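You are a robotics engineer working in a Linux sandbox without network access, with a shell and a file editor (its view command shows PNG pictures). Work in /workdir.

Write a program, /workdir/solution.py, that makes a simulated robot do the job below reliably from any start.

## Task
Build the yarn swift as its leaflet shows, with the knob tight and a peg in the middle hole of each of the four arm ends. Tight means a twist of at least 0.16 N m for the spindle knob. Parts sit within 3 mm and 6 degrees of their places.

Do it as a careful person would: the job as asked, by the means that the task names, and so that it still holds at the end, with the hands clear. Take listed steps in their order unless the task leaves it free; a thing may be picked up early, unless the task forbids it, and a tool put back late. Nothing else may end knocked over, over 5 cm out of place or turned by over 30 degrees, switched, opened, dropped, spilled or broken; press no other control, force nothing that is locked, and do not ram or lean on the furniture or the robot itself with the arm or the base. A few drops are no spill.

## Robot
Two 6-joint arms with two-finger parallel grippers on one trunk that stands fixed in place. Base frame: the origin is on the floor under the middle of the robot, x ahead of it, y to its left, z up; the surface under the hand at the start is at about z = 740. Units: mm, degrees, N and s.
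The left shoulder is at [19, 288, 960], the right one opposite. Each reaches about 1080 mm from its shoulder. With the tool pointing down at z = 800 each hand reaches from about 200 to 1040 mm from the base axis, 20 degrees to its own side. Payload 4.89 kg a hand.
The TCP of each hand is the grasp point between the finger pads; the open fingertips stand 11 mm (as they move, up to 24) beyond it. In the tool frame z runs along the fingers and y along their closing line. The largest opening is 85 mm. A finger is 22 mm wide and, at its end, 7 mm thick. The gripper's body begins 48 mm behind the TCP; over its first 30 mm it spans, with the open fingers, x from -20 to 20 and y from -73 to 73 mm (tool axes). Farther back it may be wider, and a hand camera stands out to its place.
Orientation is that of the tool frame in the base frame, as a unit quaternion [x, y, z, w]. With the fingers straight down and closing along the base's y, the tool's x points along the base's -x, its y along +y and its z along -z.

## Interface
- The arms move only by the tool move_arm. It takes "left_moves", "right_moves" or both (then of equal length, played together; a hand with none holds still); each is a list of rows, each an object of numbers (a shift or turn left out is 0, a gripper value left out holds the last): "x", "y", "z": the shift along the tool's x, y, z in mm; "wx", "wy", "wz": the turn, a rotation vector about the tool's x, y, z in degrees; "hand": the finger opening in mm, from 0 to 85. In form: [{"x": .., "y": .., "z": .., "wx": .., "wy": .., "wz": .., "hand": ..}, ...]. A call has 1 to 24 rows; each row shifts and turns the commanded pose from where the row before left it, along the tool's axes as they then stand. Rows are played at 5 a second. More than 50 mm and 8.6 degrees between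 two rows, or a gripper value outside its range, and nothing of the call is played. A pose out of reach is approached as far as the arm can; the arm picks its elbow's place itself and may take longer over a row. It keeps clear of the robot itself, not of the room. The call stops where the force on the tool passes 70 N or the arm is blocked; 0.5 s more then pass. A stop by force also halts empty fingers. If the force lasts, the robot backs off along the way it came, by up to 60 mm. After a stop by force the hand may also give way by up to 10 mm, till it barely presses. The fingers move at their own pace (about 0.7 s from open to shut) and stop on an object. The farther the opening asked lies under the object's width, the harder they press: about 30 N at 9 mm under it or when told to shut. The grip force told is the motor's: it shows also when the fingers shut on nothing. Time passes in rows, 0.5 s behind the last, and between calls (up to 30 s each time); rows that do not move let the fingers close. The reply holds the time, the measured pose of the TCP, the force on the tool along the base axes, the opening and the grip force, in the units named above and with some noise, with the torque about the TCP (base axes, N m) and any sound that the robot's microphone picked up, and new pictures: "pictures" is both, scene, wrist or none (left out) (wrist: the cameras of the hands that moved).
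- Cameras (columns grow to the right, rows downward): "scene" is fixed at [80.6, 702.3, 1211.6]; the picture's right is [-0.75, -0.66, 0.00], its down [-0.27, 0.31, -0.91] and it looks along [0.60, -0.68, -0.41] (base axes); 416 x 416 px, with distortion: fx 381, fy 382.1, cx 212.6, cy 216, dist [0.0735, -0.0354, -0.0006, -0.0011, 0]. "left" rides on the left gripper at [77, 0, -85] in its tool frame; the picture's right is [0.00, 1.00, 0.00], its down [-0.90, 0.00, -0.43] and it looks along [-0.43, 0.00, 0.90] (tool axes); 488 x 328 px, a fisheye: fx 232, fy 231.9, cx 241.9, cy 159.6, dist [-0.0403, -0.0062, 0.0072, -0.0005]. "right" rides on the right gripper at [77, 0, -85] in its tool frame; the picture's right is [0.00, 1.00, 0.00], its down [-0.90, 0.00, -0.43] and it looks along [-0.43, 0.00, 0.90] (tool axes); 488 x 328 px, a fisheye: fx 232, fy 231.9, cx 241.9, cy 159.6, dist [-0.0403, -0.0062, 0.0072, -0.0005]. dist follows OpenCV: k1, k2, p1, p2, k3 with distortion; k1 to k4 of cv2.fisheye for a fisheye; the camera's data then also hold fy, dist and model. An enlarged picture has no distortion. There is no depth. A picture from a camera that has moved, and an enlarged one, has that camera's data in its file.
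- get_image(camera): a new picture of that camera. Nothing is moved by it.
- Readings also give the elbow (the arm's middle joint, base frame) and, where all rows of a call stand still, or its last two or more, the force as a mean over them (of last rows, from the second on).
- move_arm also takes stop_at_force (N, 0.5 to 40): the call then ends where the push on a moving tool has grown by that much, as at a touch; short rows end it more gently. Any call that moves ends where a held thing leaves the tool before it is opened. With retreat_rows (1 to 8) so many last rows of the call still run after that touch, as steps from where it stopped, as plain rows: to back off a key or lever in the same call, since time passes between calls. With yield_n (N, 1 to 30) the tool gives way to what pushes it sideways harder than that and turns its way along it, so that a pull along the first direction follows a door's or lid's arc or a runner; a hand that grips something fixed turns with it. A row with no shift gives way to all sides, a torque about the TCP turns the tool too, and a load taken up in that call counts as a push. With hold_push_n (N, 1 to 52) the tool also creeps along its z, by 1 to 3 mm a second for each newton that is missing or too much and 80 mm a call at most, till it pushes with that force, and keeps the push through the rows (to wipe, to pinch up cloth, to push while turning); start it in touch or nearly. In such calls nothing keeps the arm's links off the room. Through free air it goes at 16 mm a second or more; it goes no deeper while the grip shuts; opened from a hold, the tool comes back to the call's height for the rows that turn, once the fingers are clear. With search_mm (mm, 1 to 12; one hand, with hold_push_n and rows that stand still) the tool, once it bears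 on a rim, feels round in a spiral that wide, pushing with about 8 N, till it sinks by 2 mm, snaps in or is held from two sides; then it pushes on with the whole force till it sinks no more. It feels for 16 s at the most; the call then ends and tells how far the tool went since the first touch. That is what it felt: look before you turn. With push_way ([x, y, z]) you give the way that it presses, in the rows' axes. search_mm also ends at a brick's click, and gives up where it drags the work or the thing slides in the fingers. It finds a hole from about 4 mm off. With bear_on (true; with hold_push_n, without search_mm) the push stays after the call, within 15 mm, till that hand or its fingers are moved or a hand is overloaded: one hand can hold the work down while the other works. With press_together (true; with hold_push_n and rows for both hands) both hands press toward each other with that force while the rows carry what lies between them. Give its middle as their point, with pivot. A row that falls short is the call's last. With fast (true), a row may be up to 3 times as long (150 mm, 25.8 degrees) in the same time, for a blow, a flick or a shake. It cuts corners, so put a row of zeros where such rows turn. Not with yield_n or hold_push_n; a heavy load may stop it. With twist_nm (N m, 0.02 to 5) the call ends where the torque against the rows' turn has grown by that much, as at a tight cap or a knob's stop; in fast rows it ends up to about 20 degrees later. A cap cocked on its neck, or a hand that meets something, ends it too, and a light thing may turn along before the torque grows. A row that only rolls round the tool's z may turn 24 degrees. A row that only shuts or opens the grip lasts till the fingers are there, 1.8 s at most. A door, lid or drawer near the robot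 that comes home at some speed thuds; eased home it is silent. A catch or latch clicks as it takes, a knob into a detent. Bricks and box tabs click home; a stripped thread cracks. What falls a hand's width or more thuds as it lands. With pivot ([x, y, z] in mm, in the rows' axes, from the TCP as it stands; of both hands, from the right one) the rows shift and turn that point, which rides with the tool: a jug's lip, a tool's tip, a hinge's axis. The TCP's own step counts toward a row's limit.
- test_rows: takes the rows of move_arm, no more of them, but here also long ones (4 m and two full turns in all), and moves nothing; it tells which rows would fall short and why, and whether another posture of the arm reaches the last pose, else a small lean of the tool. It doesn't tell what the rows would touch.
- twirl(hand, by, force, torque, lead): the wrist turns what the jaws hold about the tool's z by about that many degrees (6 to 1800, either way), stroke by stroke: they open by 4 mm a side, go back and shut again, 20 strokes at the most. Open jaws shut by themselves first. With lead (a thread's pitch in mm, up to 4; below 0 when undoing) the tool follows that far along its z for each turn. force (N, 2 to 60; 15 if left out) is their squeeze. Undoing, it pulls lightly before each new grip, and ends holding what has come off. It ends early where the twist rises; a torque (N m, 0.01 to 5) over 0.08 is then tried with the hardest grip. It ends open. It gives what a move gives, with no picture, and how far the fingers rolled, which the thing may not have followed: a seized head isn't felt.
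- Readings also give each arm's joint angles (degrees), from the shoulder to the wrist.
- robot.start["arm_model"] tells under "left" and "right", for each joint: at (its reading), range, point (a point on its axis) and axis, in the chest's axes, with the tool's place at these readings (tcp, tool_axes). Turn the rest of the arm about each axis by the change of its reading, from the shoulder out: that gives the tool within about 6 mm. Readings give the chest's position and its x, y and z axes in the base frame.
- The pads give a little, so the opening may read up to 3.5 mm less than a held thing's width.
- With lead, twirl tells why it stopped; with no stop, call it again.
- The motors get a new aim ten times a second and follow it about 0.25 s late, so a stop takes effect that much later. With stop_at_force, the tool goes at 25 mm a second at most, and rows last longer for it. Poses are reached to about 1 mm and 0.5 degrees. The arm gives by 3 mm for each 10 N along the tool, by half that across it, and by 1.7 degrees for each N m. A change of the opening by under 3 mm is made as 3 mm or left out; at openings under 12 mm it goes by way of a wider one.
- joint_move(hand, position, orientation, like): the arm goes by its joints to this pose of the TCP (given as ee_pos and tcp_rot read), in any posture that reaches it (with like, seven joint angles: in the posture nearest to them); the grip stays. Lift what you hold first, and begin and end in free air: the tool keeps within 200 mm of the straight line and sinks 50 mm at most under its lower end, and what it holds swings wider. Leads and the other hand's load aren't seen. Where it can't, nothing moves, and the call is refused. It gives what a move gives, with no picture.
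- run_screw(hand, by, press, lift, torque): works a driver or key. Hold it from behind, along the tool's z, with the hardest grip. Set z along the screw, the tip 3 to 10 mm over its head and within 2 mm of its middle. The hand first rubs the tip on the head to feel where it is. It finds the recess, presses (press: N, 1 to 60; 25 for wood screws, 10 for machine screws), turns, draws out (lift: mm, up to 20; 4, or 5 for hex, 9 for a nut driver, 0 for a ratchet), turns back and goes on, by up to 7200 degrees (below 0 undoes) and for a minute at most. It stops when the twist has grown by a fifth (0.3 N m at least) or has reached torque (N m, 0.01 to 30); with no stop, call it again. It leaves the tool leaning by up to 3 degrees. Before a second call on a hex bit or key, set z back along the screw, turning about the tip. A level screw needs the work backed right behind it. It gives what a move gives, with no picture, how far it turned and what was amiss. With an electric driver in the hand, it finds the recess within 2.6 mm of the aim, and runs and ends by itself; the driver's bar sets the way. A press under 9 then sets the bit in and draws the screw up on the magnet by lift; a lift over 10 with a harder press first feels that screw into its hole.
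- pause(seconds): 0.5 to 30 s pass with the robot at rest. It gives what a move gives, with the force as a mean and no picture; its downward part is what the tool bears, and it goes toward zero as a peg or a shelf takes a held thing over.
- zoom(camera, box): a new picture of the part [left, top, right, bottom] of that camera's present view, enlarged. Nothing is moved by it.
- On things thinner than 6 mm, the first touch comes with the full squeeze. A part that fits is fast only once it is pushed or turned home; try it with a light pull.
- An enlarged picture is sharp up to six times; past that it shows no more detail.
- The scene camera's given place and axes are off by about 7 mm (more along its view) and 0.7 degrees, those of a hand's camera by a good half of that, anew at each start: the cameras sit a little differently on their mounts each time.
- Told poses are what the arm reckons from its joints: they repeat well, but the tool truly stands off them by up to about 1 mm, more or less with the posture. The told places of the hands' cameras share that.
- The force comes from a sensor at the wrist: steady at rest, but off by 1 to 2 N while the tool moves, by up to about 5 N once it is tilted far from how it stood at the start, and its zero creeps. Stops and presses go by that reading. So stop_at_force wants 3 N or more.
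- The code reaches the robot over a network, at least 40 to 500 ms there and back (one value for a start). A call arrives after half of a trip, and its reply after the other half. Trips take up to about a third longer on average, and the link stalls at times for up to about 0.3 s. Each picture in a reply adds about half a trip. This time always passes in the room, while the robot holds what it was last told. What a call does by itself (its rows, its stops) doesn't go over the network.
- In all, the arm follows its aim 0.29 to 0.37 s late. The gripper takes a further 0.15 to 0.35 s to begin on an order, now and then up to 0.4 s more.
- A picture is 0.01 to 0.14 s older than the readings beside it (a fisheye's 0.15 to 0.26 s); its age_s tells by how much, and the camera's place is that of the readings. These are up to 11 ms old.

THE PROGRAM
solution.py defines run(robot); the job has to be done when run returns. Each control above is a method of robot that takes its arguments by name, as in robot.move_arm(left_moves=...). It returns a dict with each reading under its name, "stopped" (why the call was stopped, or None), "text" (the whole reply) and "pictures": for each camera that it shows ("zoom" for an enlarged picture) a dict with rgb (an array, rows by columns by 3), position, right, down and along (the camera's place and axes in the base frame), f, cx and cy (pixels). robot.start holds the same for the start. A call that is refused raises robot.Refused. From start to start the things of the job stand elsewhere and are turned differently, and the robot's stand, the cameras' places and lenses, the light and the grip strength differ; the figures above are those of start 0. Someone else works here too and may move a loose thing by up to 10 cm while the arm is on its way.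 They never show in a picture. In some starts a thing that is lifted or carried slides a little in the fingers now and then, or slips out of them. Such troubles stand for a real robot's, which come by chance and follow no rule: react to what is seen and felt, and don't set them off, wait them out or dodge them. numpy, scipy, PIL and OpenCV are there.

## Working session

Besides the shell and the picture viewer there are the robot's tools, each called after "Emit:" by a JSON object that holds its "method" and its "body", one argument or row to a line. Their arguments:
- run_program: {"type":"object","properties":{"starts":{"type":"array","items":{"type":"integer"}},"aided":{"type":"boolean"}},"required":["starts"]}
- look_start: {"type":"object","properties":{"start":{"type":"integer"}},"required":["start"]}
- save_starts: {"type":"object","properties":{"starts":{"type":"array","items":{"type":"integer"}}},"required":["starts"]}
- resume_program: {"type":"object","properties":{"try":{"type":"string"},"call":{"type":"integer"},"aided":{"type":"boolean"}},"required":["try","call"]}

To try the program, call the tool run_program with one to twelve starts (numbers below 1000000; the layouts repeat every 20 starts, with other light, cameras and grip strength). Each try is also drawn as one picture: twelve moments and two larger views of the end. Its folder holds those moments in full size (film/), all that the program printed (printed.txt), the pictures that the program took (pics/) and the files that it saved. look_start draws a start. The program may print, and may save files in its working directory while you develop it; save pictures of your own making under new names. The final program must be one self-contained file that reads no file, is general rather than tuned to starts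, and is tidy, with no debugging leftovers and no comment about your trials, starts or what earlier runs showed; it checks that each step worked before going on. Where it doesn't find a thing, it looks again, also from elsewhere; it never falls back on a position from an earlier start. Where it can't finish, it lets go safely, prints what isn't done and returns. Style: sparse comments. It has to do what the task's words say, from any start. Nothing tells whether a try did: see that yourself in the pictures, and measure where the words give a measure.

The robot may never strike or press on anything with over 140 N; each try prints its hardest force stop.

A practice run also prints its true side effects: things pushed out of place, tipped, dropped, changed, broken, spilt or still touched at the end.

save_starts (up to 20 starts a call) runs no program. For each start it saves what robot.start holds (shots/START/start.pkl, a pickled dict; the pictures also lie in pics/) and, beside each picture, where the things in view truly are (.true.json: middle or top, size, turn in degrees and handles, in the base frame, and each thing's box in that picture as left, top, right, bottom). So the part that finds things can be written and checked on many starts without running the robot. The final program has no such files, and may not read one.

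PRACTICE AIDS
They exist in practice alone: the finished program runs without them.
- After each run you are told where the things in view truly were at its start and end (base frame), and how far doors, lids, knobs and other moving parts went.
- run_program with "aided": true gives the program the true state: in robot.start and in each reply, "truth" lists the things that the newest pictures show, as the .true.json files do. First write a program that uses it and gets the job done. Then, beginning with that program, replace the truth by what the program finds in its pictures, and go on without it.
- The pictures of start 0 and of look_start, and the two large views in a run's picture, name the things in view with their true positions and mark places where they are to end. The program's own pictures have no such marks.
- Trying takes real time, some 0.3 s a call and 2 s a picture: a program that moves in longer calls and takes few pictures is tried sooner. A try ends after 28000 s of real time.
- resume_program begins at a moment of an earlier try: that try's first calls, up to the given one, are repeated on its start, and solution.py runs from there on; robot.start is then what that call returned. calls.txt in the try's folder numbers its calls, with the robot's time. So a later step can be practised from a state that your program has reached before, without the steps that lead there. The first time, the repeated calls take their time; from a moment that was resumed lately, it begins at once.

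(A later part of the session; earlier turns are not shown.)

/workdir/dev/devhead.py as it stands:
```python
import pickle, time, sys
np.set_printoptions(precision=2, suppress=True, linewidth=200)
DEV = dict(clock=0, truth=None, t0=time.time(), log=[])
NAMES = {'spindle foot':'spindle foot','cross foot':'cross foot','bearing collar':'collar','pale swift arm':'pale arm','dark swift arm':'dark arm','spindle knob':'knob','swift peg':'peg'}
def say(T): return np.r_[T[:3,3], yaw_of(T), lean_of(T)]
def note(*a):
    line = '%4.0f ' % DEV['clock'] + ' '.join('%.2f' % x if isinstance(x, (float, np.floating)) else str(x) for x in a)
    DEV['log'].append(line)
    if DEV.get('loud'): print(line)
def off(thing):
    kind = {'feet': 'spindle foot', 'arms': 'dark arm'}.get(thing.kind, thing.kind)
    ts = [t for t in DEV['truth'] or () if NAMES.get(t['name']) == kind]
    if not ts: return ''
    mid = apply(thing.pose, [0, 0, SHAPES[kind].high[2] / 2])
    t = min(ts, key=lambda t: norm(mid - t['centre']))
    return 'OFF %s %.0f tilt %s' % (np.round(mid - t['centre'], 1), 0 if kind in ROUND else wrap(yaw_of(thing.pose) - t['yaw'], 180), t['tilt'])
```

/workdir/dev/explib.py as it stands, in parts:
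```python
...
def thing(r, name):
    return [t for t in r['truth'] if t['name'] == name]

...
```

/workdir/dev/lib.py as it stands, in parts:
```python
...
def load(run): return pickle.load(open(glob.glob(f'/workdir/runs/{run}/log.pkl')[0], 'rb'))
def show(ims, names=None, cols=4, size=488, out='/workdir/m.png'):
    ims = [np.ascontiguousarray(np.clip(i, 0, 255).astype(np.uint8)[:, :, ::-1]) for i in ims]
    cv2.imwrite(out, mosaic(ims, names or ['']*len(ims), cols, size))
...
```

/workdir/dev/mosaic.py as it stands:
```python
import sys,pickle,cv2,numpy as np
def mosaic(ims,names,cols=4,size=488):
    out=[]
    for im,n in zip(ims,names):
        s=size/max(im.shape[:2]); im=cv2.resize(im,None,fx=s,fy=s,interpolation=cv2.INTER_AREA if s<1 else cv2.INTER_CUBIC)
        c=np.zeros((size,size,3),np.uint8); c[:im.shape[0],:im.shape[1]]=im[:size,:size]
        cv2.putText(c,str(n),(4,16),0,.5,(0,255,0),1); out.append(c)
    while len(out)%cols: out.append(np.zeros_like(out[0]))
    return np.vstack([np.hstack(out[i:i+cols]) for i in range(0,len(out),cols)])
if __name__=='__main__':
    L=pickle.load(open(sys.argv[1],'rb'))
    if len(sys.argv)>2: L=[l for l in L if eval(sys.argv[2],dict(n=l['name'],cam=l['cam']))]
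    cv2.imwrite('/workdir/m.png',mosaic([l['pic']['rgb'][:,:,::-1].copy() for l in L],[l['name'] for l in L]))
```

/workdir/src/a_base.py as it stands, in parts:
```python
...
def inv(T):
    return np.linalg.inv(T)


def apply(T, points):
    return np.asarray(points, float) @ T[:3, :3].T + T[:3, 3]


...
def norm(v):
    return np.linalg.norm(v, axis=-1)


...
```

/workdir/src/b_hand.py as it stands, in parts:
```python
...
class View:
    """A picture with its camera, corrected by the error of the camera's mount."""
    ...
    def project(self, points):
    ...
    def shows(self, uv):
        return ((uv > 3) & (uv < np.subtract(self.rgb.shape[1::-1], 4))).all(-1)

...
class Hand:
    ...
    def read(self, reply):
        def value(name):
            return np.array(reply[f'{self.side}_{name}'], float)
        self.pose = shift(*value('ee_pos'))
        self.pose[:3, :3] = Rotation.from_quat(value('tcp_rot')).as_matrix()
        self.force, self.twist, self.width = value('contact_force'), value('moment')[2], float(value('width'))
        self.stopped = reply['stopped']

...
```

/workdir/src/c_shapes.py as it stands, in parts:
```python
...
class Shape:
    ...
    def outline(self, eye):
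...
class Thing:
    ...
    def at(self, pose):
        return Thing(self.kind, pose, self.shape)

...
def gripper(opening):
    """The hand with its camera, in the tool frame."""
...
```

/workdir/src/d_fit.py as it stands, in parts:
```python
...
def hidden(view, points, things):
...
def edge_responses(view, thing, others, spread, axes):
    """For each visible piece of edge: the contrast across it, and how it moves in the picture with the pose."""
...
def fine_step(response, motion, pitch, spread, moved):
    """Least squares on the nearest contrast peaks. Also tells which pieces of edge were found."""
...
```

Emit:
{"method": "run_program", "body": {
  "starts": [0,8]
}}

```text
start 0: the program ran to its end; ended at 79 s after 58 calls; force stops 0; side effects: none; picture: runs/024_start0/film.png
truly, at the start (base frame, mm): spindle foot middle [786.0, 3.0, 790.0], turned 80.0 degrees; cross foot middle [677.0, 273.0, 760.0], turned 92.0 degrees; bearing collar middle [597.0, 314.0, 766.0], turned 39.0 degrees; pale swift arm middle [526.0, 248.0, 759.0], turned -89.0 degrees; dark swift arm middle [595.0, -135.0, 759.0], turned -89.0 degrees; swift peg middle [691.0, -213.0, 810.0], turned -89.0 degrees; swift peg middle [692.0, -273.0, 810.0], turned -89.0 degrees; swift peg middle [751.0, -212.0, 810.0], turned -89.0 degrees; swift peg middle [752.0, -272.0, 810.0], turned -89.0 degrees; spindle knob middle [667.0, -95.0, 764.0], turned -16.0 degrees; swift board middle [665.0, 61.0, 753.0], turned -89.0 degrees
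truly, at the end (base frame, mm): spindle foot middle [786.0, 3.0, 790.0], turned 80.0 degrees; cross foot middle [677.0, 273.0, 760.0], turned 92.0 degrees; bearing collar middle [597.0, 314.0, 766.0], turned 39.0 degrees; pale swift arm middle [526.0, 248.0, 759.0], turned -89.0 degrees; dark swift arm middle [595.0, -135.0, 759.0], turned -89.0 degrees; swift peg middle [691.0, -213.0, 810.0], turned -89.0 degrees; swift peg middle [692.0, -273.0, 810.0], turned -89.0 degrees; swift peg middle [751.0, -212.0, 810.0], turned -89.0 degrees; swift peg middle [752.0, -272.0, 810.0], turned -89.0 degrees; spindle knob middle [667.0, -95.0, 764.0], turned -16.0 degrees; swift board middle [665.0, 61.0, 753.0], turned -89.0 degrees; yellow baby jumper middle [972.0, -209.0, 769.0], its own corners (two of the hem, then the upper outer ends) [[931.0, -138.0, 746.0], [1038.0, -320.0, 749.0], [1023.0, -180.0, 748.0], [1015.0, -181.0, 745.0]], the middle of its top edge [1009.0, -152.0, 759.0], 21% lying open; finishing basket middle [975.0, -225.0, 780.0], turned -90.0 degrees; swift leaflet middle [981.0, 193.0, 873.0], turned -89.0 degrees
far [-0.5  0.7  0.3] [-0.1 -0.   0.1]
one call [-0.2  0.7  0.6] [-0.1  0.1  0. ] | pause [-0.2  0.7  0.5] [-0.1  0.1  0. ] | still [-0.2  0.7  0.5] [-0.1  0.1  0. ]
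one call [-0.3  0.5  0.9] [-0.1  0.1  0. ] | pause [-0.4  0.5  0.8] [-0.1  0.1  0. ] | still [-0.4  0.5  0.8] [-0.1  0.1  0. ]
one call [-0.4  0.4  0.8] [-0.1  0.2 -0.1] | pause [-0.4  0.5  0.7] [-0.1  0.2 -0.1] | still [-0.4  0.5  0.7] [-0.1  0.2 -0.1]
one call [-0.3  0.4  0.7] [ 0.1  0.1 -0.1] | pause [-0.3  0.4  0.6] [ 0.1  0.1 -0.1] | still [-0.3  0.4  0.6] [ 0.1  0.1 -0.1]
out [-0.6 -0.2  0.5] [ 0.3 -0.2  0.2] | back [-0.4  0.4  0.8] [ 0.1  0.1 -0.1]
out [-0.3 -0.1  0.9] [0.  0.2 0.2] | back [-0.3  0.5  0.2] [ 0.3 -0.1  0. ]
out [-0.2  0.2  0.4] [-0.   0.1  0.1] | back [0.1 0.4 0.8] [ 0.1 -0.1 -0.2]
out [-0.3  0.2  0.3] [-0.1  0.   0.1] | back [-0.2  0.8  0.8] [-0.   0.  -0.2]
out [-0.4  0.3  0.4] [-0.   0.  -0.2] | back noturn [-0.3  0.8  0.9] [-0.   0.  -0.2]
out [-0.3  0.4  0.3] [-0.   0.  -0.2] | back noturn [-0.1 -0.3  0.8] [-0.   0.  -0.2]
out [-0.1  0.3  0.5] [-0.   0.  -0.2] | back noturn [-0.6  0.7  0.4] [-0.   0.  -0.2]
out [-0.7  0.3  0.3] [-0.   0.  -0.2] | back noturn [-0.2 -0.3  0.5] [-0.   0.  -0.2]
down [-0.5  0.   0.6] [-0.   0.1 -0.2] | up [-0.1 -0.1  0.7] [-0.   0.  -0.2]
down [-0.4  0.2  0.4] [-0.   0.1 -0.2] | up [0.2 0.1 0.7] [-0.   0.  -0.2]
down [ 0.3  0.3 -0.1] [-0.   0.1 -0.2] | up [0.1 0.6 0.8] [-0.   0.  -0.2]
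steps x [[0.1, 0.6, 0.7], [0.1, 0.6, 0.7], [0.1, 0.6, 0.7], [0.9, -0.3, 0.8], [1.9, 0.1, 0.7], [1.9, 0.1, 0.7], [1.9, 0.1, 0.7], [2.3, -0.6, 0.5]]
steps -y [[2.3, -0.5, 0.6], [2.3, -0.5, 0.6], [2.3, -0.5, 0.6], [3.0, -1.2, 0.6], [2.5, -1.8, 0.7], [2.4, -1.7, 0.7], [2.4, -1.7, 0.7], [3.0, -2.6, 0.7]]
via up 0.0 [-1.   0.7  0.8]
via up 0.3 [-1.2  0.7  0.3]
via up 0.6 [-0.1  0.5  0.4]
via up 0.8999999999999999 [-0.1  0.7  0.3]
via up 1.2 [0.  0.9 0.4]
via up 1.5 [0.6 0.  1.1]

start 8: the program ran to its end; ended at 73 s after 58 calls; force stops 0; side effects: none; picture: runs/024_start8/film.png
truly, at the start (base frame, mm): spindle foot middle [826.0, 63.0, 790.0], turned 122.0 degrees; cross foot middle [822.0, 410.0, 760.0], turned -56.0 degrees; bearing collar middle [686.0, 377.0, 766.0], turned -31.0 degrees; pale swift arm middle [619.0, 295.0, 759.0], turned -89.0 degrees; dark swift arm middle [689.0, -88.0, 759.0], turned -89.0 degrees; swift peg middle [784.0, -166.0, 810.0], turned -89.0 degrees; swift peg middle [786.0, -226.0, 810.0], turned -89.0 degrees; swift peg middle [844.0, -165.0, 810.0], turned -89.0 degrees; swift peg middle [846.0, -225.0, 810.0], turned -89.0 degrees; spindle knob middle [768.0, -91.0, 764.0], turned -89.0 degrees; swift board middle [758.0, 108.0, 753.0], turned -89.0 degrees
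truly, at the end (base frame, mm): spindle foot middle [826.0, 63.0, 790.0], turned 122.0 degrees; cross foot middle [822.0, 410.0, 760.0], turned -56.0 degrees; bearing collar middle [686.0, 377.0, 766.0], turned -31.0 degrees; pale swift arm middle [619.0, 295.0, 759.0], turned -89.0 degrees; dark swift arm middle [689.0, -88.0, 759.0], turned -89.0 degrees; swift peg middle [784.0, -166.0, 810.0], turned -89.0 degrees; swift peg middle [786.0, -226.0, 810.0], turned -89.0 degrees; swift peg middle [844.0, -165.0, 810.0], turned -89.0 degrees; swift peg middle [846.0, -225.0, 810.0], turned -89.0 degrees; spindle knob middle [768.0, -91.0, 764.0], turned -89.0 degrees; swift board middle [758.0, 108.0, 753.0], turned -89.0 degrees; yellow baby jumper middle [1072.0, -159.0, 769.0], its own corners (two of the hem, then the upper outer ends) [[1031.0, -88.0, 746.0], [1138.0, -269.0, 749.0], [1123.0, -129.0, 748.0], [1115.0, -131.0, 745.0]], the middle of its top edge [1109.0, -102.0, 759.0], 21% lying open; finishing basket middle [1075.0, -175.0, 780.0], turned -90.0 degrees
far [-0.1  0.  -0.1] [-0.3  0.2 -0.1]
one call [ 0.1 -0.3  0.5] [-0.3  0.1 -0.2] | pause [ 0.1 -0.4  0.4] [-0.3  0.2 -0.2] | still [ 0.1 -0.4  0.5] [-0.3  0.2 -0.2]
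one call [ 0.  -0.5  0. ] [-0.   0.  -0.2] | pause [-0.3 -0.6  0.2] [-0.   0.  -0.2] | still [-0.3 -0.6  0.2] [-0.   0.  -0.2]
one call [-0.2 -0.6  0.8] [-0.   0.1 -0.2] | pause [-0.3 -0.7  0.7] [-0.   0.1 -0.2] | still [-0.3 -0.7  0.7] [-0.   0.1 -0.2]
one call [ 0.  -0.6  0.7] [-0.   0.1 -0.2] | pause [-0.1 -0.4  0.7] [-0.   0.1 -0.2] | still [-0.1 -0.4  0.7] [-0.   0.1 -0.2]
out [-0.6 -0.6  0.4] [0.  0.3 0. ] | back [-0.3 -1.   0.6] [-0.   0.  -0.2]
out [-0.4 -0.7 -0.3] [0.2 0.2 0. ] | back [-0.8 -0.5  0.4] [-0.   0.  -0.2]
out [-0.6 -0.6  0.7] [0.2 0.1 0. ] | back [ 0.3 -0.6  0.5] [ 0.  -0.1 -0.2]
out [-0.5 -0.7 -0.3] [ 0.   0.3 -0.1] | back [ 0.  -0.9  0.5] [-0.2 -0.1 -0.2]
out [-0.7 -0.8 -0.2] [-0.2 -0.1 -0.2] | back noturn [-0.3 -1.   0.5] [-0.2 -0.1 -0.2]
out [-0.1 -0.2  0.1] [-0.2 -0.1 -0.2] | back noturn [-0.4 -0.9  0.4] [-0.2 -0.1 -0.2]
out [-0.9 -0.8  0.4] [-0.2 -0.1 -0.2] | back noturn [-0.4 -0.5  0.4] [-0.2 -0.1 -0.2]
out [ 0.  -0.8  0.2] [-0.2 -0.1 -0.2] | back noturn [ 0.2 -1.   0.7] [-0.2 -0.1 -0.2]
down [-0.2 -0.9  0.2] [-0.2 -0.1 -0.2] | up [ 0.2 -0.8  0.1] [-0.2 -0.1 -0.2]
down [-0.1 -0.8  0.1] [-0.2 -0.1 -0.2] | up [ 0.1 -0.7  0.3] [-0.2 -0.1 -0.2]
down [-0.5 -0.6  0.3] [-0.2 -0.1 -0.2] | up [-0.2 -0.6  0.5] [-0.2 -0.1 -0.2]
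steps x [[-0.2, -0.6, 0.5], [-0.2, -0.6, 0.5], [0.6, -1.3, 0.2], [1.3, -0.5, 0.3], [1.3, -0.6, 0.3], [2.2, -1.3, 0.2], [2.2, -1.2, 0.3], [2.2, -1.2, 0.2]]
steps -y [[2.2, -1.2, 0.2], [2.7, -1.8, 0.3], [2.7, -1.8, 0.4], [2.2, -2.6, 0.5], [2.2, -2.6, 0.5], [2.2, -2.6, 0.5], [2.9, -3.1, 0.5], [2.5, -4.0, 0.3]]
via up 0.0 [-0.7 -1.2  0.5]
via up 0.3 [-0.2 -0.5  0.2]
via up 0.6 [-0.5 -0.5  0.4]
via up 0.8999999999999999 [ 0.4 -0.4  0.5]
via up 1.2 [ 0.5 -0.5 -0.1]
via up 1.5 [ 0.6 -0.4  0.4]
```

```bash
cd /workdir; cat >> dev/lib.py <<'EOF'
def unpack(t): return Thing(t[0], t[1], gripper(t[2]) if t[0] == 'hand' else None)
def view_of(log, v):
    p = dict(log['pics'][v[0]]); p['rgb'] = cv2.imdecode(p['rgb'], 1)
    out = View(p, blinds=[unpack(t) for t in v[2]]); out.pose = v[1]; out.eye = v[1][:3, 3]
    return out
def case(log, f): return unpack(f['thing']), [view_of(log, v) for v in f['views']], f['spread'], [unpack(t) for t in f['others']], f['axes']
def marks(view, thing, others=(), up=1):
    "matched pieces green, unmatched red"
    im = cv2.resize(view.rgb, None, fx=up, fy=up, interpolation=cv2.INTER_CUBIC) if up != 1 else view.rgb.copy()
    im = 255*(np.clip(im, 0, 255)/255)**.75
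    P = apply(thing.pose, thing.shape.outline(apply(inv(thing.pose), view.eye))); uv = view.project(P)
    ok = view.shows(uv).all(1) & (norm(uv[:, 4] - uv[:, 0]) > 1); ok[ok] = ~hidden(view, P[ok, 2], [thing, *others, *view.blinds])
    if not ok.any(): return im
    r, m, p = edge_responses(view, thing, others, np.zeros(6), thing.pose)
    _, good = fine_step(r, m, p, np.zeros(6), np.zeros(6))
    for piece, g in zip(uv[ok], good):
        for u, v in piece:
            u, v = int(round((u+.5)*up-.5)), int(round((v+.5)*up-.5))
            if 0 <= v < im.shape[0] and 0 <= u < im.shape[1]: im[v, u] = (0,255,0) if g else (255,0,0)
    return im
EOF
cat > /tmp/a.py <<'EOF'
exec(open('/workdir/dev/lib.py').read())
log = load('023_start8'); ims=[]; names=[]
for f in log['fits']:
    k, c = f['thing'][0], f['clock']
    if (k, round(c)) in (('spindle foot', 76), ('spindle foot', 84), ('collar', 138), ('feet', 138), ('dark arm', 203), ('knob', 256)):
        t, vs, sp, o, ax = case(log, f); ims.append(marks(vs[0], t.at(f['out']), o)); names.append('%s %.2f' % (k, f['share'])); print(vs[0].rgb.shape, vs[0].picture['f'])
show(ims, names, 3, 520)
EOF
timeout 300 python3 /tmp/a.py
```

```text
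(488, 488, 3) 280.4
(488, 488, 3) 207.9
(488, 488, 3) 285.8
(488, 488, 3) 1053.8
(488, 488, 3) 205.3
(488, 488, 3) 1292.2
```

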